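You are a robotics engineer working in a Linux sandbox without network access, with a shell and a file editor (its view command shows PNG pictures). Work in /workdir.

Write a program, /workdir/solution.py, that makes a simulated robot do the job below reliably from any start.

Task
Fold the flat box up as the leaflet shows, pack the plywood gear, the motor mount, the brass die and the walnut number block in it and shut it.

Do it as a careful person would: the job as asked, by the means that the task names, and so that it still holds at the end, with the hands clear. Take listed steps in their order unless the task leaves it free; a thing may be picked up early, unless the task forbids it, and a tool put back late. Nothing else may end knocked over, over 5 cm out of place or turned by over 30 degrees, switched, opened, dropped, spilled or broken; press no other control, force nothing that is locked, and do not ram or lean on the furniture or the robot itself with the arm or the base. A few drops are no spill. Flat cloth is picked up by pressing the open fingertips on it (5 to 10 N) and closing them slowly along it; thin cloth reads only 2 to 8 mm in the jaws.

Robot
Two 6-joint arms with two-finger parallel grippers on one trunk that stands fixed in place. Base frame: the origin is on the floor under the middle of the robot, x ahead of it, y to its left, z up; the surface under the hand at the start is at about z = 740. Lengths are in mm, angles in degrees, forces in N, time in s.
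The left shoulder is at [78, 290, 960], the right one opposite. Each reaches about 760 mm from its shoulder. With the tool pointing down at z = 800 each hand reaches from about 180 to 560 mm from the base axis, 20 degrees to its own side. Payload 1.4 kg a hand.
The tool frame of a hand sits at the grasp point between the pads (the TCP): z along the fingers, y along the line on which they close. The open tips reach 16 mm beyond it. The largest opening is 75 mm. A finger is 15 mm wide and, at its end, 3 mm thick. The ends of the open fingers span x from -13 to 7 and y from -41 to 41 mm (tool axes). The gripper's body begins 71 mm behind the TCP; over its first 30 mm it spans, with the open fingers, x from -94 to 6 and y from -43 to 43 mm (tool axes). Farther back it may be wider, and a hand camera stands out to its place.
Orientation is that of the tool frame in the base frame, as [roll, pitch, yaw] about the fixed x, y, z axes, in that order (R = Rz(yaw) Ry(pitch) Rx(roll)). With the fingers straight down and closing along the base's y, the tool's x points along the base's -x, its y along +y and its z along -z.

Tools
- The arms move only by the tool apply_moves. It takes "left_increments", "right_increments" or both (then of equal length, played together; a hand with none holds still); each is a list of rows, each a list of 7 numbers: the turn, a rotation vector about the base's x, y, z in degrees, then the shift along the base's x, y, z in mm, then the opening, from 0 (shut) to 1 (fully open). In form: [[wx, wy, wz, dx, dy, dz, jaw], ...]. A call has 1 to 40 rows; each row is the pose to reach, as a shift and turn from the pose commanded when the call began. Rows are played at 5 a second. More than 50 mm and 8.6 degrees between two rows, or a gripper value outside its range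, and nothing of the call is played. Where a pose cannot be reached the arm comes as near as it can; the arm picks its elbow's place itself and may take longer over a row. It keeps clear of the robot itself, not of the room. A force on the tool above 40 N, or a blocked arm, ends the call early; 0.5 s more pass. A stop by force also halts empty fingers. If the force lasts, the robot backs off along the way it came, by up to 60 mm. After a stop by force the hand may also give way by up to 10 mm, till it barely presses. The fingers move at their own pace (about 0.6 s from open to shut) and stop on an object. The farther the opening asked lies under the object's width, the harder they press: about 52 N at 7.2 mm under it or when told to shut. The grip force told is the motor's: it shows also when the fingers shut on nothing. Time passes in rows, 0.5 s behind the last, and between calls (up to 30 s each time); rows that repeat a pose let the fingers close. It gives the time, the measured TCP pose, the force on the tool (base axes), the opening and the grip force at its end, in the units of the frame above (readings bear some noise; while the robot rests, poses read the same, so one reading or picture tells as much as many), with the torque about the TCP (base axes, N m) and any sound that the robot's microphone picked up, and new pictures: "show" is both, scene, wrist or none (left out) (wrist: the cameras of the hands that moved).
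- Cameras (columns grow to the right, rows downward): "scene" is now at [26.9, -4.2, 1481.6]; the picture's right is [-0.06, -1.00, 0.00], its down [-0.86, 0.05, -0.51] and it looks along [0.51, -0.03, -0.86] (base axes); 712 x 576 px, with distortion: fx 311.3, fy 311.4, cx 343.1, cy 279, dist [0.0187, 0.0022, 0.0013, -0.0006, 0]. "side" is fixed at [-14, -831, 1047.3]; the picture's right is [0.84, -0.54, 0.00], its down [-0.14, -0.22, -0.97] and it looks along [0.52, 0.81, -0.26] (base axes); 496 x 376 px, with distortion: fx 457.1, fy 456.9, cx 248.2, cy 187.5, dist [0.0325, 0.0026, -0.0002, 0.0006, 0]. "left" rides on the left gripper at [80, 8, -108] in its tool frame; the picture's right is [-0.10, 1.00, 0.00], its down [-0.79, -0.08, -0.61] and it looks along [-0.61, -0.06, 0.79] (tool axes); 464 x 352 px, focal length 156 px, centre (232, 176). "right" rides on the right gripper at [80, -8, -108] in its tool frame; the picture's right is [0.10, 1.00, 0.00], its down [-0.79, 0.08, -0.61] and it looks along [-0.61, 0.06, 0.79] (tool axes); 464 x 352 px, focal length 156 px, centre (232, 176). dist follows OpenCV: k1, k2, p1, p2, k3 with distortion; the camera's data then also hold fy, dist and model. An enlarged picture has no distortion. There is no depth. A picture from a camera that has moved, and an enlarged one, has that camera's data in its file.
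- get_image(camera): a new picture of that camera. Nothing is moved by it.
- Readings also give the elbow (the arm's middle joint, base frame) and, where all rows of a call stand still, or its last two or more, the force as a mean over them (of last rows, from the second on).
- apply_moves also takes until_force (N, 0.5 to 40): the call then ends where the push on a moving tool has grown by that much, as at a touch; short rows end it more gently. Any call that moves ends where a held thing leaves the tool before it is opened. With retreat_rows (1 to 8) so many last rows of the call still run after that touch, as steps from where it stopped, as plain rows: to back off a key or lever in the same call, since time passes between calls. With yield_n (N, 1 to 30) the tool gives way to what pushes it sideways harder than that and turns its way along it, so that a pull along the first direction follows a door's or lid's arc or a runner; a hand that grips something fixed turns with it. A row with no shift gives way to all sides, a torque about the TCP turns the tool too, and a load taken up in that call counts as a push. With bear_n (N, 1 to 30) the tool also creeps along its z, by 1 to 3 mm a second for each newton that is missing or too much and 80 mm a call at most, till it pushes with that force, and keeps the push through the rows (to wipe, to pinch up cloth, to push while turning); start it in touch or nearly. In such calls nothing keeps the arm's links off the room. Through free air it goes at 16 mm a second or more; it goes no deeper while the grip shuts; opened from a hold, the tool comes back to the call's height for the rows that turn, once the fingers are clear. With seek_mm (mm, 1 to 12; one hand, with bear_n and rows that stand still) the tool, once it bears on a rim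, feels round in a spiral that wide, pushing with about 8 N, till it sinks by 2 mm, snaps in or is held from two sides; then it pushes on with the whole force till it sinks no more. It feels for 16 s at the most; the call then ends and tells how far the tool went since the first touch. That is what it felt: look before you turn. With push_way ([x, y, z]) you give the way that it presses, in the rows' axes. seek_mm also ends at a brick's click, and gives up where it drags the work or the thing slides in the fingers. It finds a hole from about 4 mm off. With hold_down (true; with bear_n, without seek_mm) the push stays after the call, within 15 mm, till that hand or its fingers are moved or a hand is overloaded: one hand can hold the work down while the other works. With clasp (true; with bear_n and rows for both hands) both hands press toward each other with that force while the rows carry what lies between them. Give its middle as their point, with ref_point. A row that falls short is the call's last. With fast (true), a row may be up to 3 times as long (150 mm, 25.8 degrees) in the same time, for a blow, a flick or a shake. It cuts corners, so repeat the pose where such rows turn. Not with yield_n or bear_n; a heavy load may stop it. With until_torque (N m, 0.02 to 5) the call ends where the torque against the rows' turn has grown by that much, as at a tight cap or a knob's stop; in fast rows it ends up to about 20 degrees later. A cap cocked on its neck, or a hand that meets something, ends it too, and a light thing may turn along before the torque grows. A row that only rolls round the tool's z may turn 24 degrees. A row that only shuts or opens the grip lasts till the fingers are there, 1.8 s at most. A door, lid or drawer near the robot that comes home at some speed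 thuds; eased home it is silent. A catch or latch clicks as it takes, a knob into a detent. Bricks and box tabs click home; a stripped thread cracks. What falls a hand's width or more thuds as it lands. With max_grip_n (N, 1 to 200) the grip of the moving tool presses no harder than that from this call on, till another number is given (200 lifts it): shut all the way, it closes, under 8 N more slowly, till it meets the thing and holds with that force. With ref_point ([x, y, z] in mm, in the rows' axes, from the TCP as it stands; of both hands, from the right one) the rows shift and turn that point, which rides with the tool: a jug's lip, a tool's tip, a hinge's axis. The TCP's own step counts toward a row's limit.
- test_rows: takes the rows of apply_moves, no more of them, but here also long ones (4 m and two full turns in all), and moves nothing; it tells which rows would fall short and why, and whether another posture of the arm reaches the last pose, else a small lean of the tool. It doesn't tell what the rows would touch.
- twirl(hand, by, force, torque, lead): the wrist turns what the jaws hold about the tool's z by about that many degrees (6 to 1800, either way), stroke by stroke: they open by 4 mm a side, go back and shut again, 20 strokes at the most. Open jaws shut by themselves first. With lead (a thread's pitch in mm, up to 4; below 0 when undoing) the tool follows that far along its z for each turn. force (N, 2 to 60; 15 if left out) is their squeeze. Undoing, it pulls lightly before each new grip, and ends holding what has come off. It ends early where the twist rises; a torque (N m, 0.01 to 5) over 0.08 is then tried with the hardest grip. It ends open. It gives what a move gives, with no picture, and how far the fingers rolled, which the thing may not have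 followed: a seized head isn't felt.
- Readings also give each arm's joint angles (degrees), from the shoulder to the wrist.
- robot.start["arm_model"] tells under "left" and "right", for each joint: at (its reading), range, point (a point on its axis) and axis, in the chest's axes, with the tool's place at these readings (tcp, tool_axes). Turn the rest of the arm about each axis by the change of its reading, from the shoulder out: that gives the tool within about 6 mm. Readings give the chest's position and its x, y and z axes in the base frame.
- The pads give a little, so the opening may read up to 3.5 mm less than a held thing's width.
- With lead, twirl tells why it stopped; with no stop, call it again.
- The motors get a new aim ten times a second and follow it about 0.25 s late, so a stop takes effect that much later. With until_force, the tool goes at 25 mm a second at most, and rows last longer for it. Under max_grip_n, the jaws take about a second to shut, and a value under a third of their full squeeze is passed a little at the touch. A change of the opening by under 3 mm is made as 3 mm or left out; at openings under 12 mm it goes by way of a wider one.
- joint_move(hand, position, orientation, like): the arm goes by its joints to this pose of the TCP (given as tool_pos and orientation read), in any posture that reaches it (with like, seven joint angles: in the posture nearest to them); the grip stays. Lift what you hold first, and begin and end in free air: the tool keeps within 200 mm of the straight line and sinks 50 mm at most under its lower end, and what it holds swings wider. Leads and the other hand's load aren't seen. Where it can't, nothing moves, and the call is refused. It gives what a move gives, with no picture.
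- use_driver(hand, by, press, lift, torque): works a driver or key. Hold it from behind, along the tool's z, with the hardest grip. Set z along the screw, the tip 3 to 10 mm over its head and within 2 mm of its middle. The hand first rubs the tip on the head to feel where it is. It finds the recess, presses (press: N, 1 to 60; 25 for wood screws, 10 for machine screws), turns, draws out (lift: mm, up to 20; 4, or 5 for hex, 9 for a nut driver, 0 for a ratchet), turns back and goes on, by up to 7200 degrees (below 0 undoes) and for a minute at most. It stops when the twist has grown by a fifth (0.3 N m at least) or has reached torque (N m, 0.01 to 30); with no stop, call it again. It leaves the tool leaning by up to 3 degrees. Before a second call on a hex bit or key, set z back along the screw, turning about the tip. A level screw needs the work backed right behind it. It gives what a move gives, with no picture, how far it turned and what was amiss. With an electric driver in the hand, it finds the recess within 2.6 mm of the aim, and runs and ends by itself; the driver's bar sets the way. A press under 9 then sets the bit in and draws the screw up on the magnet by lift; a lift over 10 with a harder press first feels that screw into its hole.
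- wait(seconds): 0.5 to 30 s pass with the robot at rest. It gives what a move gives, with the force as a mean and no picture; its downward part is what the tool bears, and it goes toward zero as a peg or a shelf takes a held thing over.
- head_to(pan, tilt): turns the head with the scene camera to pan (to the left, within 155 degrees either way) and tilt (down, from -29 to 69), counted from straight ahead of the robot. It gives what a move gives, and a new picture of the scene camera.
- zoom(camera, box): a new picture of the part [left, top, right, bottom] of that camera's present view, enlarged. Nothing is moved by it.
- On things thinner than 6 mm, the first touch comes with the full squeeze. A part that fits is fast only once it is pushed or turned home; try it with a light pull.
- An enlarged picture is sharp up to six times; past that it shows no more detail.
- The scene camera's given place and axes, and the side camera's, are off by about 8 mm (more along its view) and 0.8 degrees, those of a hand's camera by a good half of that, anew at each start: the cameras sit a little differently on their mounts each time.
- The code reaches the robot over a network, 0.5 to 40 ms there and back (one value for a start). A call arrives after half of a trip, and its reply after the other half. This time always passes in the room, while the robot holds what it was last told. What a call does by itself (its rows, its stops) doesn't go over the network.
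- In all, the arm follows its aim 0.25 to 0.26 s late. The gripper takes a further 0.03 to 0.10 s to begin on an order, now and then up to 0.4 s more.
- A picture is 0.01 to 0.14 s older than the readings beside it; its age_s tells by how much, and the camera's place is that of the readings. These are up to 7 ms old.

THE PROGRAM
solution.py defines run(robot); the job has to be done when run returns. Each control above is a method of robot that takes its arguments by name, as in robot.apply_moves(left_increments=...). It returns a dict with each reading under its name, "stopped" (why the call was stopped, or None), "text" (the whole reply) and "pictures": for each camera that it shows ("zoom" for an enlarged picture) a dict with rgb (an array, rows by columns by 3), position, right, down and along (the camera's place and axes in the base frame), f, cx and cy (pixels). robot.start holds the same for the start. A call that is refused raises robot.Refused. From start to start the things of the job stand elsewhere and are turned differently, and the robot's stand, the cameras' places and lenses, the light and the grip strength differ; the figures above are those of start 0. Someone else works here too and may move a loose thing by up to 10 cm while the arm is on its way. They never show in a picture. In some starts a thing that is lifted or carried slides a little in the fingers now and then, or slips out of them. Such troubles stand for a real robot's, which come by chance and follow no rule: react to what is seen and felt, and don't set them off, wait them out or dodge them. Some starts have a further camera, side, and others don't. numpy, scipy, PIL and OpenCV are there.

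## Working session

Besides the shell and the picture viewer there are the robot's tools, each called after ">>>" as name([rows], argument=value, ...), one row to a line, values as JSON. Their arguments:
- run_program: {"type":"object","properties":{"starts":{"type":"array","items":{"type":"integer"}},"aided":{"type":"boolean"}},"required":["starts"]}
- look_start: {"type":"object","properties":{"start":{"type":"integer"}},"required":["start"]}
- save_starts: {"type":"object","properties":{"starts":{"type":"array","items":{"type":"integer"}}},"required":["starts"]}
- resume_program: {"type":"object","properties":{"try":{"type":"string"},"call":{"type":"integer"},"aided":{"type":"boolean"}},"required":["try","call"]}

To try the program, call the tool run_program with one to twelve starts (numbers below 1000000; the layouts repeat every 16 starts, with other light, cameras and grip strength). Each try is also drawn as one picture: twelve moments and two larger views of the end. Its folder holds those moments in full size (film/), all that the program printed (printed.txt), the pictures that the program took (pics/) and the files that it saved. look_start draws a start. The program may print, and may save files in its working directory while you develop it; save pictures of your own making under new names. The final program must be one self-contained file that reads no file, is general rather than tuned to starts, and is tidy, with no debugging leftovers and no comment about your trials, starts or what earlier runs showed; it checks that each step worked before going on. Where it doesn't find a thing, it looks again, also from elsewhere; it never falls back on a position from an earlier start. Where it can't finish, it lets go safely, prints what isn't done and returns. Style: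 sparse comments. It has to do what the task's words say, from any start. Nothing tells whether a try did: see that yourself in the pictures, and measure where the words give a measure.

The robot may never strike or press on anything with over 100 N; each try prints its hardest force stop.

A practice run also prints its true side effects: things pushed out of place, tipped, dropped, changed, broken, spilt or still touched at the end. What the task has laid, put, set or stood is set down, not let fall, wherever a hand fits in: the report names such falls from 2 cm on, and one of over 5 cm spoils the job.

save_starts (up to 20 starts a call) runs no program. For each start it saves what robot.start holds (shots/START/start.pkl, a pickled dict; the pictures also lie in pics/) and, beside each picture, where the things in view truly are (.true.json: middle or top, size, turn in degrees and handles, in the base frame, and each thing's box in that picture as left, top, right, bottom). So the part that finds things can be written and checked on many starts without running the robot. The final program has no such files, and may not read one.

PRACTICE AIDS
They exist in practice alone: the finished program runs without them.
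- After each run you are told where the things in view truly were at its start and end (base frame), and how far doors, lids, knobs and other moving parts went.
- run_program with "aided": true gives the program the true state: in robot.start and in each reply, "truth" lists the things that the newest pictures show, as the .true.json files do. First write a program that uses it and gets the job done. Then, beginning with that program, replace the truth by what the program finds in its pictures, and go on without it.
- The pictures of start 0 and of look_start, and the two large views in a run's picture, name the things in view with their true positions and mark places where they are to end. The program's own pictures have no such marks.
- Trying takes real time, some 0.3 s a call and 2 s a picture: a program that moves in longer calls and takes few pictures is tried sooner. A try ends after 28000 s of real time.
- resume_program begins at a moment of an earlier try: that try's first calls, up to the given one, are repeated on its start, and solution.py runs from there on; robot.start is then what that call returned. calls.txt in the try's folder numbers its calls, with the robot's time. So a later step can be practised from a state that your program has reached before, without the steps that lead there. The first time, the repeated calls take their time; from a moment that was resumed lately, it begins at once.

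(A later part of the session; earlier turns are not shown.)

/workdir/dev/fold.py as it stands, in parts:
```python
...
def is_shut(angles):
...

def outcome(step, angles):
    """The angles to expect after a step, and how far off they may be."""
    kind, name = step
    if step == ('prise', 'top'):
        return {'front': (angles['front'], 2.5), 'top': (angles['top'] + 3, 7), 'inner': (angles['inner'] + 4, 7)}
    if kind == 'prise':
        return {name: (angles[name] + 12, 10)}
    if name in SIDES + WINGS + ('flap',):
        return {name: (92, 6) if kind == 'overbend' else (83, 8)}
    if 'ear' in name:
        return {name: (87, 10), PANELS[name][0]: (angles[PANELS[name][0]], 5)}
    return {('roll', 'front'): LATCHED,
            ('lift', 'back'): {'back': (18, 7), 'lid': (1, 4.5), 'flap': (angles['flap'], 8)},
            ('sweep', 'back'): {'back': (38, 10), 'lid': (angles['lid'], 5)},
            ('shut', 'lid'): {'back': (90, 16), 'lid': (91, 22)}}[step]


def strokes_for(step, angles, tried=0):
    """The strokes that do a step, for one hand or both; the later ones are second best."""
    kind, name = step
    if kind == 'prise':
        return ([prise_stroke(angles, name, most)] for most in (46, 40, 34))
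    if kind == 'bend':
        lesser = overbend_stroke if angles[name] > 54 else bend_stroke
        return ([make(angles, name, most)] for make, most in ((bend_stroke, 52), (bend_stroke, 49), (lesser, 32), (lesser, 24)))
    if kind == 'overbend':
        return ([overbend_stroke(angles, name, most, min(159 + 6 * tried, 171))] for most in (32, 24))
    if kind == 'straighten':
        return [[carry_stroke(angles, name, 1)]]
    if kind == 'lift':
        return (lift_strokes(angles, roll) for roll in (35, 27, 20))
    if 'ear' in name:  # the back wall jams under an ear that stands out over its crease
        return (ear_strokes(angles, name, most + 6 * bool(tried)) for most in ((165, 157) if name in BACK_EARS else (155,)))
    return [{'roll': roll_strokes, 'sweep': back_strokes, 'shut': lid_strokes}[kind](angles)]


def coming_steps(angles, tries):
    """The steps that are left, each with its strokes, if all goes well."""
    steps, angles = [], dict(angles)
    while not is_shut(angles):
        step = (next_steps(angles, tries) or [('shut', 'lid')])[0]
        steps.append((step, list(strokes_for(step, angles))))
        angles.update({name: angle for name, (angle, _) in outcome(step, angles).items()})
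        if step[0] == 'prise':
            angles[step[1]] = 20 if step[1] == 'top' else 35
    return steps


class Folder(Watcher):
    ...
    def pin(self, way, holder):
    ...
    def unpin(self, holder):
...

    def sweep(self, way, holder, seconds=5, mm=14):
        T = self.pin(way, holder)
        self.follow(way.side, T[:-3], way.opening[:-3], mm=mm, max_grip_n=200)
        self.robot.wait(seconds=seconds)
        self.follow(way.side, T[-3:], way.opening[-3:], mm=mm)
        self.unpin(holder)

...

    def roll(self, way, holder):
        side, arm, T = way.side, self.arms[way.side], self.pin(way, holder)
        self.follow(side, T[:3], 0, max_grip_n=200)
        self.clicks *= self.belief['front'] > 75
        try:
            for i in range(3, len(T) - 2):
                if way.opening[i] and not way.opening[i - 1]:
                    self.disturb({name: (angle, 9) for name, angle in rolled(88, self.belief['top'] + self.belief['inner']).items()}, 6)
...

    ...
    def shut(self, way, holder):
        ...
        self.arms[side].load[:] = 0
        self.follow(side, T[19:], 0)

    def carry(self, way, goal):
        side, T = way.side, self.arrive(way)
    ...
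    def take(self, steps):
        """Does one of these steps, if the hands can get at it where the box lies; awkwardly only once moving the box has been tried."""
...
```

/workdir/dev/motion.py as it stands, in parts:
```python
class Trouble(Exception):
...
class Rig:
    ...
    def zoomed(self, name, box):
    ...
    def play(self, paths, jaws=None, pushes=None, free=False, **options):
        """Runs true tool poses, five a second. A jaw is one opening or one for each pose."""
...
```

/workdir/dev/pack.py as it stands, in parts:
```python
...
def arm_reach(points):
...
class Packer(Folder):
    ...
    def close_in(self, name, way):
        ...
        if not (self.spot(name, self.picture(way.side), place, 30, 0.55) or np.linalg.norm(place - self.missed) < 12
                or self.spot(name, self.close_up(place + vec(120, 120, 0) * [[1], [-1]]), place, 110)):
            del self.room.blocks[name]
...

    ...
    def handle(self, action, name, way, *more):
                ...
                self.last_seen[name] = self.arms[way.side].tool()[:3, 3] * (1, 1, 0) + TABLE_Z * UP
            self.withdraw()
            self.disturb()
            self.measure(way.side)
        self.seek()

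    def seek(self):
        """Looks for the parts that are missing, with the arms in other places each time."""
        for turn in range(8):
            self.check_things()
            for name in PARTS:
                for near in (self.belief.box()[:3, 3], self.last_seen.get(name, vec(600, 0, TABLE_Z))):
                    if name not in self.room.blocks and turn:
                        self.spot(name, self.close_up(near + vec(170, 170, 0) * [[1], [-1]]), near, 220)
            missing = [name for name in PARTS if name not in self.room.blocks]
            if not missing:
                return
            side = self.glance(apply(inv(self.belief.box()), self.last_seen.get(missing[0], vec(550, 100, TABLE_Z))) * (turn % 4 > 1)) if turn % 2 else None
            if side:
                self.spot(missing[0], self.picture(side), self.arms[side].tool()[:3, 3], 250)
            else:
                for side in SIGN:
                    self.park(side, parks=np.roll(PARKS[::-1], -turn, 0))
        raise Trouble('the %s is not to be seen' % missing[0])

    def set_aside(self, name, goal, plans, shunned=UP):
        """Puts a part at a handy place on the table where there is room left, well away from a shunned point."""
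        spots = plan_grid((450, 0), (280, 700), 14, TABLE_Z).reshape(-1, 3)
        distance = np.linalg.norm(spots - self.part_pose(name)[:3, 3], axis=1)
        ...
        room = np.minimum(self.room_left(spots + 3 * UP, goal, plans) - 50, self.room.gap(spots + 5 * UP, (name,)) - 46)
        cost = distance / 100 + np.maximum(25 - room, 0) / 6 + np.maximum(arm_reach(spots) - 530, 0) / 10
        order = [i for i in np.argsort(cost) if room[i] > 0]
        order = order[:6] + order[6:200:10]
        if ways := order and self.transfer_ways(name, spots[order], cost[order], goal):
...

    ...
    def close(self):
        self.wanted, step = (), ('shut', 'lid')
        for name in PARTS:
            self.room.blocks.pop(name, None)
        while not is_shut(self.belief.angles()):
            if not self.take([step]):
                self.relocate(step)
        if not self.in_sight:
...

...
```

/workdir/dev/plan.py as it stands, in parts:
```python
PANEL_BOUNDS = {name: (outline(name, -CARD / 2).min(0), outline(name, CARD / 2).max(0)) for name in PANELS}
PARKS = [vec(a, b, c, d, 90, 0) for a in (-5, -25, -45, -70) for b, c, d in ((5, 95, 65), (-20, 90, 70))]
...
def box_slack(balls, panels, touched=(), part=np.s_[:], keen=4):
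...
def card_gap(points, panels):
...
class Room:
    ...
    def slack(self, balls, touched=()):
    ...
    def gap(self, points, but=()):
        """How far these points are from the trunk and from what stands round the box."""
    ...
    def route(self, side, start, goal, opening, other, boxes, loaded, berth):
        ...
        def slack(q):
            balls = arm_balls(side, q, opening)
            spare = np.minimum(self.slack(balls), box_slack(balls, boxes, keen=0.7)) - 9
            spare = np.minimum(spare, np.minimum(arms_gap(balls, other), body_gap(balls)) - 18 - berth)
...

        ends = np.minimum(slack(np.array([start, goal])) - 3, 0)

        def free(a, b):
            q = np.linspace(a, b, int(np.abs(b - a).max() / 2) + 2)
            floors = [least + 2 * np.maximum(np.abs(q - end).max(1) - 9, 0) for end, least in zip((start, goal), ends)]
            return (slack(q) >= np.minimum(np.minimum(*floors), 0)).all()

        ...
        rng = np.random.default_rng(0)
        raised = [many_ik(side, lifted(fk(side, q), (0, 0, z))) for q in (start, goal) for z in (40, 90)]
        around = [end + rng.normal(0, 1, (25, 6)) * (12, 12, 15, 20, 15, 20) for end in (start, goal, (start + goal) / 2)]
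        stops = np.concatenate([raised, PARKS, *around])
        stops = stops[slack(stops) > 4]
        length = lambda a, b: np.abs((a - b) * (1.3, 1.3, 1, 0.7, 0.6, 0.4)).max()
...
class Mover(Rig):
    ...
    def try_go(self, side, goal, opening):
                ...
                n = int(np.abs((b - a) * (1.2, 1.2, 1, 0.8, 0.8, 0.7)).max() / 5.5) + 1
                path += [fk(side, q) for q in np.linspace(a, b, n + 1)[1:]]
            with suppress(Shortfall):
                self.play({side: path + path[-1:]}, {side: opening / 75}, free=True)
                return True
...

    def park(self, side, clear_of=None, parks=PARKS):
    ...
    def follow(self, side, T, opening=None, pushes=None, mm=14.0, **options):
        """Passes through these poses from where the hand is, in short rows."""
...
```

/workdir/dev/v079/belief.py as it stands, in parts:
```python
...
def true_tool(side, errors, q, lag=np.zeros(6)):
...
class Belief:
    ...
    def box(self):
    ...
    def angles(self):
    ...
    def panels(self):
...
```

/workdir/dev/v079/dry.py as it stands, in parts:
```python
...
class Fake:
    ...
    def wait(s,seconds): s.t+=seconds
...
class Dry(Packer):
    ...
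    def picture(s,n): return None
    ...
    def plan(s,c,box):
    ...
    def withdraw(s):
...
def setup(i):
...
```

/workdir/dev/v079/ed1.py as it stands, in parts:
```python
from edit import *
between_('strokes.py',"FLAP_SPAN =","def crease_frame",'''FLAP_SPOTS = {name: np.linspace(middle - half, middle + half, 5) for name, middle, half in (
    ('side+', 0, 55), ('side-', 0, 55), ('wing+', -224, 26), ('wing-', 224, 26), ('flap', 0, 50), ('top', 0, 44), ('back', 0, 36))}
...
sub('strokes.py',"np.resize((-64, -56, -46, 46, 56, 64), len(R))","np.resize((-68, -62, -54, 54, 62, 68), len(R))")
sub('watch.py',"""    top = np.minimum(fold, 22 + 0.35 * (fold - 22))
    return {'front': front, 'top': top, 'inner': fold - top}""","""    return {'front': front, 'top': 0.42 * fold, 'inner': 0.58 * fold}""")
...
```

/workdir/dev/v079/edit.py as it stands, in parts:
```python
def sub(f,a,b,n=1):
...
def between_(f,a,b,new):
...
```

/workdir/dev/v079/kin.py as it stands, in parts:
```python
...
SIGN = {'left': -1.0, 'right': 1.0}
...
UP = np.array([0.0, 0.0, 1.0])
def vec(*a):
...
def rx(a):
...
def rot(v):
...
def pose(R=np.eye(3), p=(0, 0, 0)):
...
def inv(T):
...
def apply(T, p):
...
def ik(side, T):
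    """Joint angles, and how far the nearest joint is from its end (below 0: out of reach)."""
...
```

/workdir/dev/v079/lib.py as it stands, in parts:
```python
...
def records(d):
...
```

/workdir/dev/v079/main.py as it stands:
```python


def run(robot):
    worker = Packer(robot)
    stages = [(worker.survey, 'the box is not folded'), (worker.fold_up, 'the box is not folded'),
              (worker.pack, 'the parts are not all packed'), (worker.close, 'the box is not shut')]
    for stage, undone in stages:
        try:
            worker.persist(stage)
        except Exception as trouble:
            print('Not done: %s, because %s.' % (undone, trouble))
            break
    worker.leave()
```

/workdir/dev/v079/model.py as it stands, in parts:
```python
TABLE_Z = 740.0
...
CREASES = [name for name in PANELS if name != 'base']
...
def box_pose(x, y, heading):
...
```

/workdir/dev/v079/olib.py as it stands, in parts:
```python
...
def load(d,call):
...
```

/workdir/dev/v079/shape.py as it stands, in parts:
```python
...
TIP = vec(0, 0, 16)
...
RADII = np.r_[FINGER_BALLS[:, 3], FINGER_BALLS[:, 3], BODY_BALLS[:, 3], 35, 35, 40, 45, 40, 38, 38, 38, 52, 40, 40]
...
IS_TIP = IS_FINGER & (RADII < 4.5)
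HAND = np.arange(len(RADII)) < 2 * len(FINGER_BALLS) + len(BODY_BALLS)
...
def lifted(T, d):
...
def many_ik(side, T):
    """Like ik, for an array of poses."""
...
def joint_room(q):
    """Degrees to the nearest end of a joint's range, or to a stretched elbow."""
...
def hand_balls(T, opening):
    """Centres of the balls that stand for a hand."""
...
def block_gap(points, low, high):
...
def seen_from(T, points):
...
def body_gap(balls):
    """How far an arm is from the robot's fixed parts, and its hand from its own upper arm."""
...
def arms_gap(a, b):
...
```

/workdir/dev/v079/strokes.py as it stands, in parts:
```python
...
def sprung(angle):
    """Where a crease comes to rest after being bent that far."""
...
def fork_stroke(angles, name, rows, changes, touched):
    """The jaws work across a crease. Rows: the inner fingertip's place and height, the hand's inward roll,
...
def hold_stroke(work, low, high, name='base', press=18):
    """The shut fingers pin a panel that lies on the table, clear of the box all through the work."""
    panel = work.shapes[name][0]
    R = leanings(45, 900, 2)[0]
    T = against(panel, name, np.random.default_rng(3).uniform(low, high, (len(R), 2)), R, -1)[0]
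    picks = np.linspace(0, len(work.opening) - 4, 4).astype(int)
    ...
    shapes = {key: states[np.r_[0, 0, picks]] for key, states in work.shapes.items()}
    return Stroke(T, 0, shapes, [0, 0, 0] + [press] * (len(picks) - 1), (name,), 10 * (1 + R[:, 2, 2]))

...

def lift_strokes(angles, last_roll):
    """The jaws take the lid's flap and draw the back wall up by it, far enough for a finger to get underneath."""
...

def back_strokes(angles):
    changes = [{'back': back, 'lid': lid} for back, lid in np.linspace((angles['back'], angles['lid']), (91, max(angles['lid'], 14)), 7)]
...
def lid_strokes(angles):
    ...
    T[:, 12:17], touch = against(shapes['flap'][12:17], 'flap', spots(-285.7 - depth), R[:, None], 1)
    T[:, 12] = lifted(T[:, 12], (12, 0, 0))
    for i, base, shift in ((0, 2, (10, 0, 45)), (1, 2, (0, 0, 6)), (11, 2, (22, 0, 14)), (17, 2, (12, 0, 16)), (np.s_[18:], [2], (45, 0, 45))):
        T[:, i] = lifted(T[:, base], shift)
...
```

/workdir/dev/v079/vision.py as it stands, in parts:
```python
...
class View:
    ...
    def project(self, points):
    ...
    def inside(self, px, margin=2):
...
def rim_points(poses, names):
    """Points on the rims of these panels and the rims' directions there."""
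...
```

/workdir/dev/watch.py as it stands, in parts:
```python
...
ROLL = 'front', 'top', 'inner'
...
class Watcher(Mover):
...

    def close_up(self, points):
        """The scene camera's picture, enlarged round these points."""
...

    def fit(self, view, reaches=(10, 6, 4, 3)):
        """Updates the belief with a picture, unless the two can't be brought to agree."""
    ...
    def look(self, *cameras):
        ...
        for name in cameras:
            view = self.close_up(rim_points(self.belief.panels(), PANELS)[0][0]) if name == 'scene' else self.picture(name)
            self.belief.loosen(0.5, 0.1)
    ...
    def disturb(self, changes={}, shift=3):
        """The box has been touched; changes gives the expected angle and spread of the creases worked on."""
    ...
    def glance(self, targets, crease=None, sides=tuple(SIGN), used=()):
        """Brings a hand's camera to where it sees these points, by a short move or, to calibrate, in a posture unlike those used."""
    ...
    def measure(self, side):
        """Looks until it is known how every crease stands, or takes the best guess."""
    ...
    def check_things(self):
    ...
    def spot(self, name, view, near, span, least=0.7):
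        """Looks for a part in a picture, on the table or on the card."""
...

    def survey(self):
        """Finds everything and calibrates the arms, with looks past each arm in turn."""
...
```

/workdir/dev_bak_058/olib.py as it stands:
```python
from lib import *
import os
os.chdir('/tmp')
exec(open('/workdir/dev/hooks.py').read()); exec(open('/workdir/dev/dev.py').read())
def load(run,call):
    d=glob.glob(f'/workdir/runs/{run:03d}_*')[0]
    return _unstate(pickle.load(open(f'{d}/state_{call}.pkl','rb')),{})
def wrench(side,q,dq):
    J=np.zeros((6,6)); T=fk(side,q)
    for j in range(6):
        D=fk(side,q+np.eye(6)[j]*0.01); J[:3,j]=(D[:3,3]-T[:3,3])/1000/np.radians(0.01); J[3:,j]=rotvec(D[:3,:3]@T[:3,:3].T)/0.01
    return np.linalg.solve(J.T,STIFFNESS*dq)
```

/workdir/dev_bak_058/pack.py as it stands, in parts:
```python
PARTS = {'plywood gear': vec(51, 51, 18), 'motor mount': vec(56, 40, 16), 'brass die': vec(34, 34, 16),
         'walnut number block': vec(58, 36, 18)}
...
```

```bash
cd /workdir/dev; export OMP_NUM_THREADS=1 OPENBLAS_NUM_THREADS=1; cat > h1.py <<'E'
from olib import *
d=glob.glob('/workdir/runs/086_start89')[0]
w=load('086_start89',511)
print({k:round(v) for k,v in w.belief.angles().items()})
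for r in records(d):
    if r[0]=='view' and r[1] in (510,514,517): print(r[1],r[2],{k:round(v) for k,v in r[5].items()}, r[6])
    if r[0]=='call' and r[1]==516:
        _,n,name,k,rep,before=r
        for row in k['right_increments']:
            row=np.array(row); C=pose(rot(row[:3])@before['right'][:3,:3],before['right'][:3,3]+row[3:6])
            q=ik('right',C)[0]
            T=true_tool('right',w.belief['right'],q,np.zeros(6))
            balls=hand_balls(T,75*row[6])
            g={n:(block_gap(seen_from(P,balls),*PANEL_BOUNDS[n])-RADII[HAND]) for n,P in w.belief.panels().items() if n in('flap','lid','wing+','wing-')}
            print(np.round(q).astype(int),np.round(apply(inv(w.belief.box())@T,TIP)).astype(int),round(row[6]*75),{n:(round(v.min()),int(v.argmin())) for n,v in g.items()})
E
python3 h1.py
```

```text
{'front': 90, 'top': 75, 'inner': 101, 'back': 12, 'lid': 3, 'flap': 80, 'side+': 91, 'front_ear+': 89, 'back_ear+': 93, 'wing+': 93, 'side-': 89, 'front_ear-': 89, 'back_ear-': 88, 'wing-': 94}
510 right {'side+': 90, 'front': 90, 'front_ear+': 90, 'top': 79, 'back': 14, 'inner': 100, 'back_ear+': 90, 'side-': 89, 'front_ear-': 90, 'back_ear-': 86, 'flap': 79, 'lid': -1, 'wing+': 91, 'wing-': 92} [391. -91.  81.]
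514 left {'side+': 90, 'front': 90, 'front_ear+': 90, 'top': 79, 'back': 14, 'inner': 100, 'back_ear+': 90, 'side-': 89, 'front_ear-': 90, 'back_ear-': 86, 'flap': 79, 'lid': -1, 'wing+': 91, 'wing-': 92} [391. -91.  81.]
[  8  11 110  55 114  21] [-232    0  157] 0 {'lid': (114, 0), 'flap': (77, 15), 'wing+': (103, 0), 'wing-': (105, 1)}
[  5  13 111  53 111  22] [-238    3  136] 0 {'lid': (92, 0), 'flap': (57, 15), 'wing+': (87, 15), 'wing-': (93, 1)}
[  0  16 112  50 106  23] [-246    4  116] 0 {'lid': (71, 0), 'flap': (37, 16), 'wing+': (75, 15), 'wing-': (79, 6)}
[ -4  18 113  48 102  25] [-253    6   97] 0 {'lid': (52, 15), 'flap': (20, 16), 'wing+': (67, 15), 'wing-': (63, 9)}
[ -9  20 114  46  98  26] [-260    8   80] 0 {'lid': (33, 16), 'flap': (7, 18), 'wing+': (64, 17), 'wing-': (50, 9)}
[-13  23 115  43  94  28] [-267   11   64] 0 {'lid': (16, 16), 'flap': (-4, 20), 'wing+': (62, 19), 'wing-': (43, 13)}
[-17  25 116  41  89  30] [-273   13   50] 0 {'lid': (0, 16), 'flap': (-5, 19), 'wing+': (59, 22), 'wing-': (43, 38)}
[-22  27 117  39  85  31] [-280   16   37] 0 {'lid': (-4, 2), 'flap': (-6, 7), 'wing+': (59, 25), 'wing-': (44, 35)}
[-26  30 118  36  81  33] [-286   18   25] 0 {'lid': (4, 4), 'flap': (2, 10), 'wing+': (57, 46), 'wing-': (53, 35)}
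[-31  32 119  34  76  35] [-292   21   15] 0 {'lid': (12, 4), 'flap': (12, 4), 'wing+': (48, 46), 'wing-': (66, 32)}
[-35  34 120  32  72  36] [-298   23    6] 0 {'lid': (22, 7), 'flap': (21, 7), 'wing+': (42, 46), 'wing-': (77, 32)}
[-40  36 121  29  68  38] [-304   25   -1] 0 {'lid': (33, 7), 'flap': (32, 7), 'wing+': (39, 46), 'wing-': (90, 32)}
[-44  39 122  27  63  39] [-311   27   -7] 0 {'lid': (44, 7), 'flap': (30, 46), 'wing+': (39, 46), 'wing-': (105, 32)}
[-44  39 122  27  63  39] [-311   27   -7] 0 {'lid': (44, 7), 'flap': (30, 46), 'wing+': (39, 46), 'wing-': (105, 32)}
517 right {'side+': 90, 'front': 90, 'front_ear+': 90, 'top': 79, 'back': 14, 'inner': 100, 'back_ear+': 90, 'side-': 89, 'front_ear-': 90, 'back_ear-': 86, 'flap': 1, 'lid': -5, 'wing+': 91, 'wing-': 92} [392. -91.  81.]
```

```bash
cd /workdir/dev; cp /workdir/solution.py final_v3.py; mkdir -p v087; cp *.py v087/; cat edit.py; cat dry.py; cat stress.py; cat model.py | head -100
```

```text
def sub(f,a,b,n=1):
    f='/workdir/dev/'+f
    s=open(f).read(); assert s.count(a)>=1,(f,a); open(f,'w').write(s.replace(a,b) if n==0 else s.replace(a,b,n))
def between_(f,a,b,new):
    f='/workdir/dev/'+f
    s=open(f).read(); i=s.index(a); j=s.index(b,i) if b else len(s); open(f,'w').write(s[:i]+new+s[j:])
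"""Dry run of the planning with a kinematic stand-in for the robot."""
from lib import *
import sys, traceback
exec(open('/workdir/dev/main.py').read())
class Fake:
    Refused=KeyError
    def __init__(s,i):
        s.start=start(i); s.T={a:measured_pose(s.start,a) for a in SIGN}; s.w={a:75. for a in SIGN}; s.t=0; s.calls=0; s.hold=None
    def reply(s):
        r={'stopped':None,'text':'click click' if 0 else ''}
        for a in SIGN:
            q=many_ik(a,s.T[a]); r[a+'_joint angles']=np.insert(q,2,0); r[a+'_gripper_width']=s.w[a]
        return r
    def apply_moves(s,**k):
        s.calls+=1; n=0
        for a in SIGN:
            rows=k.get(a+'_increments')
            if rows: r=np.array(rows[-1]); s.T[a]=pose(rot(r[:3])@s.T[a][:3,:3],s.T[a][:3,3]+r[3:6]); s.w[a]=max(75*r[6],s.hold or 0); n=len(rows)
        s.t+=n/5+0.5
        return s.reply()
    def joint_move(s,**k): return s.reply()
    def wait(s,seconds): s.t+=seconds
Arm.expected_lag=lambda self,q,way:np.zeros(6); Arm.learn=lambda *a:None
class Dry(Packer):
    def look(s,*c): s.robot.t+=0.3; return True
    def picture(s,n): return None
    def check_things(s): pass
    def spot(s,name,*a):
        if name not in s.room.blocks: s.set_part(name,s.moved)
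        return True
    def fit(s,*a): return True
    def locate(s): return True
    def measure(s,side): s.settle_for(s.belief.vague())
    def take(s,steps):
        t=time.time(); before=Counter(s.tries); ok=super().take(steps); st=list(s.tries-before)
        if VERB or not ok: print('  ',st or ('none of',steps),'%.0fs'%(time.time()-t),round(s.robot.t),flush=True)
        return ok
    def plan(s,c,box):
        s.lastplan=super().plan(c,box); return s.lastplan
    def attempt(s,action,changes,way,*more):
        if action.__name__=='carry': s.notes.append('CARRY%s%.0f(%.0f,%.0f,%.0f)'%(way.side[0].upper(),way.score,*more[0][:2,3],np.degrees(np.arctan2(more[0][1,0],more[0][0,0]))))
        else: s.notes.append('%s%s%.0f'%(action.__name__[:2],way.side[0].upper(),s.lastplan[0]))
        if action.__name__=='bend' and np.degrees(np.arccos(-way.T[:,2,2].max()))<42 and s.belief[list(changes)[0]]<54: changes={list(changes)[0]:(72,5)}
        if action.__name__=='prise':
            n=list(changes)[-1]; changes={'top':(20,5)} if n=='inner' else {n:(35,5)}
        super().attempt(action,changes,way,*more)
    def press_home(s,way): super().press_home(way); s.clicks=2
    def withdraw(s):
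        e=sys.exc_info()[1]
        if e: print('   MISHAP',e,[f.name for f in traceback.extract_tb(e.__traceback__)][1:],flush=True)
        super().withdraw()
    def transfer(s,name,way,put,packing):
        s.robot.hold=put.opening[0]-11; a=s.part_pose(name)[:2,3]
        try: super().transfer(name,way,put,packing)
        finally: s.robot.hold=None
        if not packing: s.notes.append('%s%s%.0f>(%.0f,%.0f)'%(name.split()[-1],way.side[0].upper(),way.score,*s.part_pose(name)[:2,3]))
        else: s.notes.append('pk%s%.0f/%.0f'%(way.side[0].upper(),way.score,put.score))
    def rake(s,name,way):
        T=s.belief.box()@way.T; s.moved=lifted(s.part_pose(name),0.85*(T[5]-T[4])[:3,3]); super().rake(name,way); s.notes.append('rake%s%s%.0f'%(name.split()[-1],way.side[0].upper(),way.score))
    def seek(s):
        for n in PARTS:
            if n not in s.room.blocks: s.set_part(n,pose(p=s.last_seen[n]))
    def best_places(s,*a):
        t=time.time(); r=super().best_places(*a); print('   places %.0fs'%(time.time()-t),[(round(a),len(p)) for a,b,p,c in r[:4]],flush=True); return r
def setup(i):
    w=Dry(Fake(i)); w.notes=[]; tr=truth(i); b=w.belief; b.x[:56]=0
    b.put_box((*tr['flat box']['centre'][:2],tr['flat box']['yaw']-90),0.1,0.1)
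    b.observe(w.wide,PANELS,(20,10,6,4,3)); w.wanted=(); w.map_room([w.wide]); w.wanted=tuple(PARTS)
    for n in list(w.room.blocks):
        if n.startswith('thing') and w.room.blocks[n][0][1,3]>-350: del w.room.blocks[n]
    known={0:(640,270,40),6:(594,233,56),13:(640,230,50),14:(598,163,56),5:(559,198,56),2:(523,163,56),4:(523,92,56)}
    for n,t in tr.items():
        if n in PARTS: w.set_part(n,pose(rz(t['yaw']*(PARTS[n][0]!=PARTS[n][1])),(*t['centre'][:2],TABLE_Z)))
    c=tr.get('carriage')
    if c: c=(*c['centre'][:2],c['yaw'])
    elif i in (6,14,5,2,4): c=known[i]
    else:
        th=[t for t in find_things(w.wide,w.room.table,[]) if max(t[2][:2])>40 and t[0][1,3]>0 and w.wide.sample(w.wide.hue,w.wide.project(apply(t[0],[(14,0,28),(0,14,28)]))).max()>0.12]
        c=(*th[0][0][:2,3],np.degrees(np.arctan2(th[0][0][1,0],th[0][0][0,0]))+90*(th[0][2][1]>th[0][2][0])) if th else known.get(i)
    if c: w.room.blocks['thing']=pose(rz(c[2]),(*c[:2],TABLE_Z)),vec(-55,-23,0),vec(55,23,28)
    return w
VERB=0
if __name__=='__main__':
    VERB='v' in sys.argv
    for i in [int(a) for a in sys.argv[1:] if a.isdigit()]:
        t0=time.time(); w=setup(i); print('==',i,w.belief['box'].round(),flush=True)
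        try:
            for side in ('left','right'): assert w.park(side,parks=PARKS[::-1])
            w.fold_up(); w.pack(); w.close(); w.leave()
        except Trouble as e: print('   TROUBLE',e)
        except Exception: print(traceback.format_exc()[-600:])
        print('  ',' '.join(w.notes)); print('   robot %.0f s, %d calls, cpu %.0f s'%(w.robot.t,w.robot.calls,time.time()-t0),flush=True)
"""Dry runs on random layouts."""
from dry import *
import dry, pickle
def random_setup(seed):
    rng=np.random.default_rng(seed); i=int(rng.integers(16))
    w=setup(i); T,lo,hi=w.room.table; F=T@pose(p=(lo[0],hi[1],0)); h=np.degrees(np.arctan2(T[1,0],T[0,0]))
    for n in list(w.room.blocks):
        if n in PARTS or n.startswith('thing '): del w.room.blocks[n]
    while True:
        p=apply(F,(rng.uniform(108,240),rng.uniform(-600,-495),0)); w.belief.put_box((*p[:2],h+rng.uniform(58,114)),0.1,0.1)
        rim=rim_points(w.belief.panels(),PANELS)[0][0]
        if w.room.gap(rim+3*UP).min()>15 and w.room.inset(rim).min()>-5: break
    for n in PARTS:
        while True:
            p=apply(F,(rng.uniform(45,460),rng.uniform(-365,-55),0))
            if w.room.gap(p+5*UP)>50 and card_gap(p,w.belief.panels())>45 and arm_reach(p)<715: break
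        w.set_part(n,pose(rz(rng.uniform(0,360)),p))
    return i,w
if __name__=='__main__':
    dry.VERB='v' in sys.argv
    for seed in [int(a) for a in sys.argv[1:] if a.isdigit()]:
        t0=time.time(); i,w=random_setup(seed); print('==',seed,'room',i,w.belief['box'].round(),[tuple(w.part_pose(n)[:2,3].round().astype(int).tolist()) for n in PARTS],flush=True)
        try:
            for side in ('left','right'): assert w.park(side,parks=PARKS[::-1])
            for stage in (w.fold_up,w.pack,w.close): w.persist(stage)
            w.leave()
        except Trouble as e:
            print('   TROUBLE',e); pickle.dump((w.belief.x,w.room.blocks,w.room.table,w.tries),open('/tmp/stress_%d.pkl'%seed,'wb'))
        except Exception: print('   CRASH',traceback.format_exc()[-600:])
        print('  ',' '.join(w.notes)); print('   robot %.0f s, %d calls, cpu %.0f s'%(w.robot.t,w.robot.calls,time.time()-t0),flush=True)


TABLE_Z = 740.0
CARD = 2.8
FLOOR_Z = TABLE_Z + CARD / 2


def mirrored(half):
    return half + [(u, -v) for u, v in half[::-1]]


def make_panels():
    """name: (parent, point on the crease, outward direction, outline), on the flat blank."""
    panels = {
        'base': (None, None, None, mirrored([(81.5, 86.5), (-81.5, 86.5)])),
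        'front': ('base', (81.5, 0), (1, 0), mirrored([(132.5, 87.7), (88, 87.7), (81.5, 86.5)])),
        'top': ('front', (132.5, 0), (1, 0), mirrored([(139.5, 83.4), (132.5, 83.4)])),
        'inner': ('top', (139.5, 0), (1, 0), mirrored(
            [(187.7, 30), (190.8, 32), (190.8, 63), (187.7, 65), (187.7, 80.5), (139.5, 83.2)])),
        'back': ('base', (-81.5, 0), (-1, 0), mirrored([(-81.5, 86.3), (-132.7, 86.3)])),
        'lid': ('back', (-132.7, 0), (-1, 0), mirrored([(-132.7, 82.5), (-285.7, 82.5)])),
        'flap': ('lid', (-285.7, 0), (-1, 0), mirrored([(-285.7, 77), (-328, 65.7)])),
    }
    ear = [(78.5, 89.6), (137, 89.6), (137, 125.3), (117, 135.2), (78.5, 135.2)]
    wing = [(-139, 82.4), (-140.5, 90), (-146, 100), (-157, 109.5), (-171, 118.3), (-185.3, 125),
            (-261.7, 125), (-278.5, 82.4)]
    for s, tag in ((1, '+'), (-1, '-')):
        panels['side' + tag] = ('base', (0, 86.5 * s), (0, s), [
            (78.5, 86.5 * s), (78.5, 137 * s), (-78.5, 137 * s), (-78.5, 86.5 * s)])
        for e, name in ((1, 'front_ear'), (-1, 'back_ear')):
            panels[name + tag] = ('side' + tag, (78.5 * e, 0), (e, 0), [(u * e, v * s) for u, v in ear])
        panels['wing' + tag] = ('lid', (0, 82.4 * s), (0, s), [(u, v * s) for u, v in wing])
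    return panels


PANELS = make_panels()


CREASES = [name for name in PANELS if name != 'base']
# On the flat blank: x along the crease, y outward over its panel.
CREASE_FRAMES = {name: pose(np.c_[np.cross(vec(*out, 0), UP), vec(*out, 0), UP], (*point, 0))
                 for name, (parent, point, out, _) in PANELS.items() if parent}


def panel_poses(box, angles):
    """Each panel's pose; an angle may be an array."""
    poses = {'base': box}
    for name, frame in CREASE_FRAMES.items():
        poses[name] = poses[PANELS[name][0]]
        if np.any(angles.get(name, 0)):
            poses[name] = poses[name] @ frame @ poses_of(turns(0, angles[name]), 0) @ inv(frame)
    return poses


def hangs_from(name, others):
    return name in others or name != 'base' and hangs_from(PANELS[name][0], others)


def box_pose(x, y, heading):
    return pose(rz(heading), (x, y, FLOOR_Z))


def outline(name, z=0.0):
    flat = np.array(PANELS[name][3], float)
    return np.c_[flat, np.full(len(flat), z)]


def outline_samples(step=6.0):
    """Points along every panel's rim, with the rim's direction."""
    samples = {}
    for name in PANELS:
        corners, points, along = outline(name), [], []
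        for a, b in zip(corners, np.roll(corners, -1, 0)):
            n = int(np.linalg.norm(b - a) / step)
            points += [a + (b - a) * (i + 0.5) / n for i in range(n)]
            along += [unit(b - a)] * n
        samples[name] = np.array(points), np.array(along)
    return samples


RIMS = outline_samples()
BLANK_CORNER, BLANK = vec(-332, -141), np.zeros((527, 282), np.uint8)
for number, panel_name in enumerate(PANELS, 1):
    cv2.fillPoly(BLANK, [np.int32((outline(panel_name)[:, 1::-1] - BLANK_CORNER[::-1] - 0.5) * 16)], number, shift=4)


def nearest_card(poses, eye, points):
    """How far along the rays from the eye through these points the first card lies; 1 is at the point."""
    depth = np.full(points.shape[:-1], np.inf)
    for number, T in enumerate(poses.values(), 1):
        start = seen_from(T, eye[..., None, :])
        ray = seen_from(T, points) - start
        t = -start[..., 2] / (ray[..., 2] + 1e-9)
        cell = np.clip(start[..., :2] + t[..., None] * ray[..., :2] - BLANK_CORNER, 0, np.array(BLANK.shape) - 1).astype(int)
        depth = np.where((BLANK[cell[..., 0], cell[..., 1]] == number) & (t > 0), np.minimum(t, depth), depth)
    return depth
```

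```bash
cd /workdir/dev; export OMP_NUM_THREADS=1 OPENBLAS_NUM_THREADS=1; cat > ed4.py <<'E'
from edit import *
between_('plan.py',"            spare = np.minimum(self.slack(balls), box_slack(balls, boxes, keen=0.7)) - 9","        ends = np.minimum(",
'''            spare = [self.slack(balls) - 9, box_slack(balls, boxes, keen=0.7) - 9, arms_gap(balls, other) - 18 - berth,
                     body_gap(balls) - 18 - berth, 2 * (balls[..., IS_TIP, 2].min(-1) - TABLE_Z - 25), 4 * (joint_room(q) - 3)]
            if loaded:
                load = balls[..., IS_TIP, :].mean(-2) + 10 * UP
                spare += [self.gap(load) - 42, card_gap(load, boxes) - 42]
            return np.stack(spare, -1)

''')
sub('plan.py',"np.abs(q - end).max(1) - 9, 0)","np.abs(q - end).max(1, keepdims=True) - 9, 0)")
sub('plan.py',"for z in (40, 90)]","for z in (40, 90, 150)]")
sub('plan.py',"stops = stops[slack(stops) > 4]","stops = stops[slack(stops).min(1) > 4]")
sub('plan.py',"for q in np.linspace(a, b, n + 1)[1:]]","for q in (*np.linspace(a, b, n + 1)[1:], b)]")
sub('plan.py',"self.play({side: path + path[-1:]}, {side: opening / 75}, free=True)","self.play({side: path}, {side: opening / 75}, free=True)")

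between_('strokes.py',"def lift_strokes(","def back_strokes(",
'''def draw_stroke(angles, turn, end, most):
    """The jaws take the lid's flap, draw the back wall and the lid by it to two poses in turn, and bend it inward on the way."""
    start, first = vec(angles['back'], angles['lid']), min(angles['back'] + angles['lid'] + angles['flap'] - 90, most)
    loose = min(sum(end) - 8, most)
    states = [(*start, first, opening, away) for opening, away in ((40, 60), (40, 0), (0, 0), (0, 0))]
    states += [(*state, 0, 0) for state in np.linspace((*start, first), (*turn, most), 5)[1:]]
    states += [(*end, most, 0, 0), (*end, loose, 0, 0), (*end, loose, 40, 0), (*end, loose, 40, 45)]
    rows = [(*(51.2 * rx(back)[1:, 1] + 153 * rx(back + lid)[1:, 1] + rx(roll)[1:, 1:] @ (-opening / 2, 14 + away)), roll, opening, 0)
            for back, lid, roll, opening, away in states]
    changes = [{'back': back, 'lid': lid, 'flap': 90 + roll - back - lid} for back, lid, roll, _, _ in states]
    return fork_stroke(angles, 'back', rows, changes, ('lid', 'flap'))


def lift_strokes(angles, most):
    """The back wall is drawn up far enough for a finger to get underneath."""
    slope = 58 + 0.6 * angles['back']
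    work = draw_stroke(angles, (0.9 * slope, 0.1 * slope), (sprung(slope) - 4, 0), most)
    return work, hold_stroke(work, (-55, -45), (-10, 45))


def refold_strokes(angles, most):
    """A flap that stands out too far can't be tucked in: the lid would give way first."""
    work = draw_stroke(angles, (22, 0), (20, 0), most)
    return work, hold_stroke(work, (135.5, -45), (136.5, 45), 'top', 10)


''')
sub('strokes.py','''    """The shut fingers pin a panel that lies on the table, clear of the box all through the work."""''','''    """The shut fingers press on the base or on the front wall's top, clear of the box all through the work."""''')
sub('strokes.py',"(len(R), 2)), R, -1)[0]","(len(R), 2)), R, -np.sign(panel[2, 2]))[0]")
sub('strokes.py',"[press] * (len(picks) - 1), (name,), 10","[press] * (len(picks) - 1), ROLL if name in ROLL else (name,), 10")
sub('strokes.py',"lifted(T[:, 12], (12, 0, 0))","lifted(T[:, 12], (18, 0, 0))")
sub('strokes.py',"(11, 2, (22, 0, 14))","(11, 2, (33, 0, 14))")

sub('fold.py','''def outcome(step, angles):''','''def closing_step(angles, tries):
    return ('refold', 'lid') if angles['flap'] < 62 - 5 * max(tries['refold', 'lid'] - tries['shut', 'lid'], 0) else ('shut', 'lid')


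def outcome(step, angles):''')
sub('fold.py',"""            ('shut', 'lid'): {""","""            ('refold', 'lid'): {'back': (0.5 * angles['back'] + 12, 10), 'lid': (0.5 * angles['lid'], 14), 'flap': (72, 12)},
            ('shut', 'lid'): {""")
sub('fold.py',"""    if 'ear' in name:  # the back""","""    if kind == 'refold':
        return (refold_strokes(angles, roll) for roll in (52, 45, 38))
    if 'ear' in name:  # the back""")
sub('fold.py',"or [('shut', 'lid')])[0]","or [closing_step(angles, tries)])[0]")
between_('fold.py',"    def sweep(self, way, holder","    def roll(self",
'''    def sweep(self, way, holder, rests=((-3, 5),), mm=14):
        """Does a stroke while the other hand pins the box, with rests (before which step, how long) for the creases to set."""
        T, done = self.pin(way, holder), 0
        for step, seconds in rests:
            self.follow(way.side, T[done:step], way.opening[done:step], mm=mm, max_grip_n=200)
            self.robot.wait(seconds=seconds)
            done = step
        self.follow(way.side, T[done:], way.opening[done:], mm=mm)
        self.unpin(holder)

    def lift(self, way, holder):
        self.sweep(way, holder, ((-4, 2), (-3, 3)), 20)

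    def refold(self, way, holder):
        self.sweep(way, holder, ((-3, 8),))

''')
sub('fold.py',"""        self.follow(side, T[19:], 0)
""","""        self.follow(side, T[19:], 0)
        self.follow(side, T[9::-1], 0, mm=25)
""")

sub('pack.py',"""        self.wanted, step = (), ('shut', 'lid')
""","""        self.wanted = ()
""")
sub('pack.py',"""        while not is_shut(self.belief.angles()):
            if not self.take([step]):""","""        while not is_shut(self.belief.angles()):
            step = closing_step(self.belief.angles(), self.tries)
            if not self.take([step]):""")
E
python3 ed4.py; cat lib.py; python3 build.py final; timeout 560 python3 dry.py 9 3 2>&1 | cut -c1-400
```

```text
import sys; sys.path.insert(0,'/workdir/dev')
from off import *
for _f in open('/workdir/dev/modules.txt').read().split():
    exec(compile(open(f'/workdir/dev/{_f}.py').read(),_f+'.py','exec'))
np.set_printoptions(precision=2,suppress=True,linewidth=200)
def overlay(view,poses,k=2,gain=1.4,found=True):
    im=cv2.resize(np.clip(view.rgb*gain,0,255).astype(np.uint8),None,fx=k,fy=k,interpolation=cv2.INTER_CUBIC)
    for n,T in poses.items():
        c=outline(n,CARD/2)
        for a,b in zip(c,np.roll(c,-1,0)):
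            X=apply(inv(view.T)@T,np.linspace(a,b,8)); X=X[X[:,2]>20]
            if len(X)>1: cv2.polylines(im,[np.int32(((view.pixels(X)+.5)*k-.5)*16)],False,(255,0,0),1,cv2.LINE_AA,4)
    if found:
      for n,(rim,nor,seen) in getattr(view,'found',{}).items():
        for s in seen: cv2.circle(im,tuple(np.int32(((s+.5)*k-.5)*16)),24,(0,255,0),-1,cv2.LINE_AA,4)
    return im
def rundir(run,start=''):
    return sorted(glob.glob(f'/workdir/runs/{int(run):03d}_start{start}*'))[0]
def records(d):
    out=[]
    with open(d+'/rec.pkl','rb') as f:
        while True:
            try: out.append(pickle.load(f))
            except EOFError: return out
== 9 [ 325. -293.   60.]
   ('none of', [('bend', 'side+')]) 0s 53
   places 70s [(101, 9), (101, 9), (100, 9), (100, 9)]
   ('none of', [('prise', 'wing+')]) 0s 394
   places 7s [(80, 6), (80, 6), (79, 6), (79, 6)]
   prR9 prR15 beR13 mountR11>(268,-686) dieR10>(562,-196) blockL8>(436,84) CARRYR16(360,-180,74) beR8 beR8 prR1 swR6 swR25 swL31 swL19 roL12 prR15 beR14 prR14 beR7 beR13 CARRYR16(400,-80,80) prR14 beR8 beR16 liR25 swR18 pkL12/13 pkR11/16 pkR9/13 pkR2/12 shR27
   robot 634 s, 214 calls, cpu 101 s
== 3 [ 339. -207.   57.]
   places 38s [(82, 8), (82, 8), (80, 8), (78, 8)]
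   ('none of', [('prise', 'wing+')]) 0s 377
   places 7s [(80, 6), (80, 6), (79, 6), (79, 6)]
   prR12 beR2 prR15 beR14 gearR12>(240,-616) mountR7>(534,-182) blockL7>(548,70) CARRYR16(360,-120,74) prR-2 swR11 swR26 swL31 swL22 roL9 prR12 beR14 prR14 beR8 beR14 CARRYR16(400,-60,80) prR14 beR8 beR16 liR23 swR17 pkR13/16 pkR8/14 pkL6/11 pkR6/13 shR27
   robot 637 s, 214 calls, cpu 67 s
```

```bash
cd /workdir/dev; export OMP_NUM_THREADS=1 OPENBLAS_NUM_THREADS=1; cat > ed5.py <<'E'
from edit import *
between_('watch.py',"    def close_up(self, points):","    def fit(self",
'''    def close_up(self, view, points):
        """A camera's present view, enlarged round these points."""
        px = view.project(points)
        middle = np.clip((px.min(0) + px.max(0)) / 2, 0, view.size)
        half = np.array(view.size) * np.clip((np.ptp(px, axis=0) / view.size).max() * 0.58, 1 / 12, 0.5)
        middle = np.clip(middle, half, view.size - half)
        return self.zoomed(view.name, np.r_[middle - half, middle + half])

''')
sub('watch.py',"self.close_up(rim_points(","self.close_up(self.wide, rim_points(")
sub('watch.py','''    def survey(self):''','''    def spot_closely(self, name, view, near, span):
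        return self.spot(name, self.close_up(view, near + vec(span, span, 0) * [[0.8], [-0.8]]), near, span)

    def survey(self):''')
sub('pack.py',"self.spot(name, self.close_up(place + vec(120, 120, 0) * [[1], [-1]]), place, 110)):","self.spot_closely(name, self.wide, place, 130)):")
between_('pack.py',"            self.withdraw()\n            self.disturb()\n            self.measure(way.side)","    def set_aside(",
'''            self.withdraw()
            if name not in self.room.blocks:
                self.spot(name, self.picture(way.side), self.last_seen[name], 130)
            self.disturb()
            self.measure(way.side)
        self.seek()

    def seek(self):
        """Looks for the parts that are missing, in the box and where they were, with the arms in other places each time."""
        for turn in range(11):
            self.check_things()
            places = {name: (self.last_seen.get(name, vec(600, 50, TABLE_Z)), self.belief.box()[:3, 3]) for name in PARTS}
            missing = [name for name in PARTS if name not in self.room.blocks
                       and not (turn and any(self.spot_closely(name, self.wide, near, 220) for near in places[name]))]
            if not missing:
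                return
            name, near = missing[0], places[missing[0]][turn // 2 % 2]
            if side := turn % 2 and self.glance(apply(inv(self.belief.box()), near)):
                view = self.picture(side)
                if not self.spot(name, view, near, 250):
                    self.spot_closely(name, view, near, 110)
            else:
                for side in SIGN:
                    self.park(side, parks=np.roll(PARKS[::-1], -turn, 0))
        raise Trouble('the %s is not to be seen' % name)

''')
sub('pack.py',"""np.maximum(arm_reach(spots) - 530, 0) / 10
""","""np.maximum(arm_reach(spots) - 530, 0) / 10
        cost += 5 * ~self.wide.inside(self.wide.project(spots), 45)
""")
E
python3 ed5.py; grep -n "close_up" *.py | grep -v -E "^(final|ed|v0)" | cut -c1-160; cat > h2.py <<'E'
from dry import *
for i in (9,3,0,11):
    w=setup(i)
    for n in PARTS: del w.room.blocks[n]
    for box in ((400,-80,80),(416,-70,89),(372,-18,78)):
      for st in ({'back':52,'lid':54,'flap':34},{'back':52,'lid':54,'flap':55},{'back':38,'lid':0,'flap':55},{'back':70,'lid':60,'flap':20}):
        a={**dict.fromkeys(CREASES,89),'top':79,'inner':100,**st}
        t=time.time(); f=w.plan(strokes_for(('refold','lid'),a),box_pose(*box))
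        g=w.plan(strokes_for(('shut','lid'),{**a,'back':38,'lid':25,'flap':72}),box_pose(*box))
        print(i,box,st,f and (round(f[0]),f[1].side,round(np.degrees(np.arccos(-f[1].T[8,2,2]))),round(f[1].score)),g and round(g[0]),'%.0fs'%(time.time()-t))
    break
E
python3 h2.py
```

```text
replay.py:17:        w.picture=w.close_up=nxt; w.wide=getview(w,maps,max(c for c in maps[0] if c<=m and maps[0][c].endswith('scene.png')))
watch.py:76:    def close_up(self, view, points):
watch.py:117:            view = self.close_up(self.wide, rim_points(self.belief.panels(), PANELS)[0][0]) if name == 'scene' else self.picture(name)
watch.py:252:        return self.spot(name, self.close_up(view, near + vec(span, span, 0) * [[0.8], [-0.8]]), near, span)
9 (400, -80, 80) {'back': 52, 'lid': 54, 'flap': 34} None 28 3s
9 (400, -80, 80) {'back': 52, 'lid': 54, 'flap': 55} None 28 3s
9 (400, -80, 80) {'back': 38, 'lid': 0, 'flap': 55} (30, 'right', 52, 14) 28 2s
9 (400, -80, 80) {'back': 70, 'lid': 60, 'flap': 20} None 28 3s
9 (416, -70, 89) {'back': 52, 'lid': 54, 'flap': 34} None 28 2s
9 (416, -70, 89) {'back': 52, 'lid': 54, 'flap': 55} None 28 2s
9 (416, -70, 89) {'back': 38, 'lid': 0, 'flap': 55} (29, 'right', 52, 13) 28 2s
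9 (416, -70, 89) {'back': 70, 'lid': 60, 'flap': 20} None 28 3s
9 (372, -18, 78) {'back': 52, 'lid': 54, 'flap': 34} None 28 3s
9 (372, -18, 78) {'back': 52, 'lid': 54, 'flap': 55} None 28 2s
9 (372, -18, 78) {'back': 38, 'lid': 0, 'flap': 55} (28, 'right', 52, 12) 28 2s
9 (372, -18, 78) {'back': 70, 'lid': 60, 'flap': 20} None 28 3s
```

```bash
cd /workdir/dev; export OMP_NUM_THREADS=1 OPENBLAS_NUM_THREADS=1; cat > h2.py <<'E'
from dry import *
w=setup(9)
for n in PARTS: del w.room.blocks[n]
box=box_pose(400,-80,80)
a={**dict.fromkeys(CREASES,89),'top':79,'inner':100,**{'back':52,'lid':54,'flap':34}}
for most in (52,45,38,30):
    work,hold=refold_strokes(a,most)
    ways=w.room.ways(work,box); holds=w.room.ways(hold,box,('left',),60)
    print(most,len(work.T),len(hold.T),[(x.side,round(x.score)) for x in ways[:3]],len(holds))
    if len(work.T):
        for side in SIGN:
            q=many_ik(side,box@work.T); r=joint_room(q).min(1); i=r.argmax(); print(side,r[i],q[i,[0,3,7]].round().tolist(), apply(work.T[i,0],TIP).round())
    if ways and holds:
        print(max(arms_gap(h.balls[-1],x.balls[::2]).min() for h in holds for x in ways))
E
python3 h2.py
```

```text
52 30 665 [] 54
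left -2.12 [[33.0, 38.0, 68.0, 37.0, 52.0, 41.0], [38.0, 43.0, 68.0, 28.0, 55.0, 46.0], [54.0, 86.0, 14.0, 31.0, 66.0, 61.0]] [-13. -36. 239.]
right -38.47238026730729 [[44.0, 68.0, 14.0, 126.0, 138.0, 55.0], [40.0, 60.0, 36.0, 110.0, 140.0, 51.0], [19.0, 30.0, 116.0, 33.0, 146.0, 16.0]] [-12. -36. 240.]
45 38 672 [] 54
left -2.12 [[33.0, 65.0, 14.0, 80.0, 49.0, 31.0], [37.0, 70.0, 14.0, 72.0, 51.0, 36.0], [53.0, 84.0, 14.0, 48.0, 59.0, 53.0]] [-19. -36. 243.]
right -34.79593004160982 [[42.0, 66.0, 14.0, 123.0, 136.0, 52.0], [39.0, 53.0, 45.0, 101.0, 137.0, 48.0], [16.0, 25.0, 119.0, 29.0, 139.0, 13.0]] [-17. -36. 244.]
38 38 683 [] 54
left -2.12 [[35.0, 63.0, 14.0, 84.0, 56.0, 31.0], [39.0, 69.0, 14.0, 77.0, 57.0, 35.0], [54.0, 83.0, 14.0, 55.0, 64.0, 51.0]] [-25. -36. 249.]
right -23.3098336840346 [[48.0, 47.0, 42.0, 111.0, 130.0, 57.0], [45.0, 35.0, 73.0, 90.0, 131.0, 54.0], [20.0, 10.0, 136.0, 28.0, 134.0, 19.0]] [-24.  36. 250.]
30 42 698 [] 53
left -2.12 [[38.0, 62.0, 14.0, 89.0, 64.0, 32.0], [41.0, 68.0, 14.0, 82.0, 65.0, 35.0], [55.0, 81.0, 14.0, 63.0, 69.0, 50.0]] [-34. -36. 254.]
right -11.405619288347765 [[46.0, 35.0, 56.0, 99.0, 126.0, 53.0], [43.0, 27.0, 81.0, 81.0, 127.0, 50.0], [15.0, 4.0, 139.0, 25.0, 126.0, 14.0]] [-33.  36. 256.]
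```

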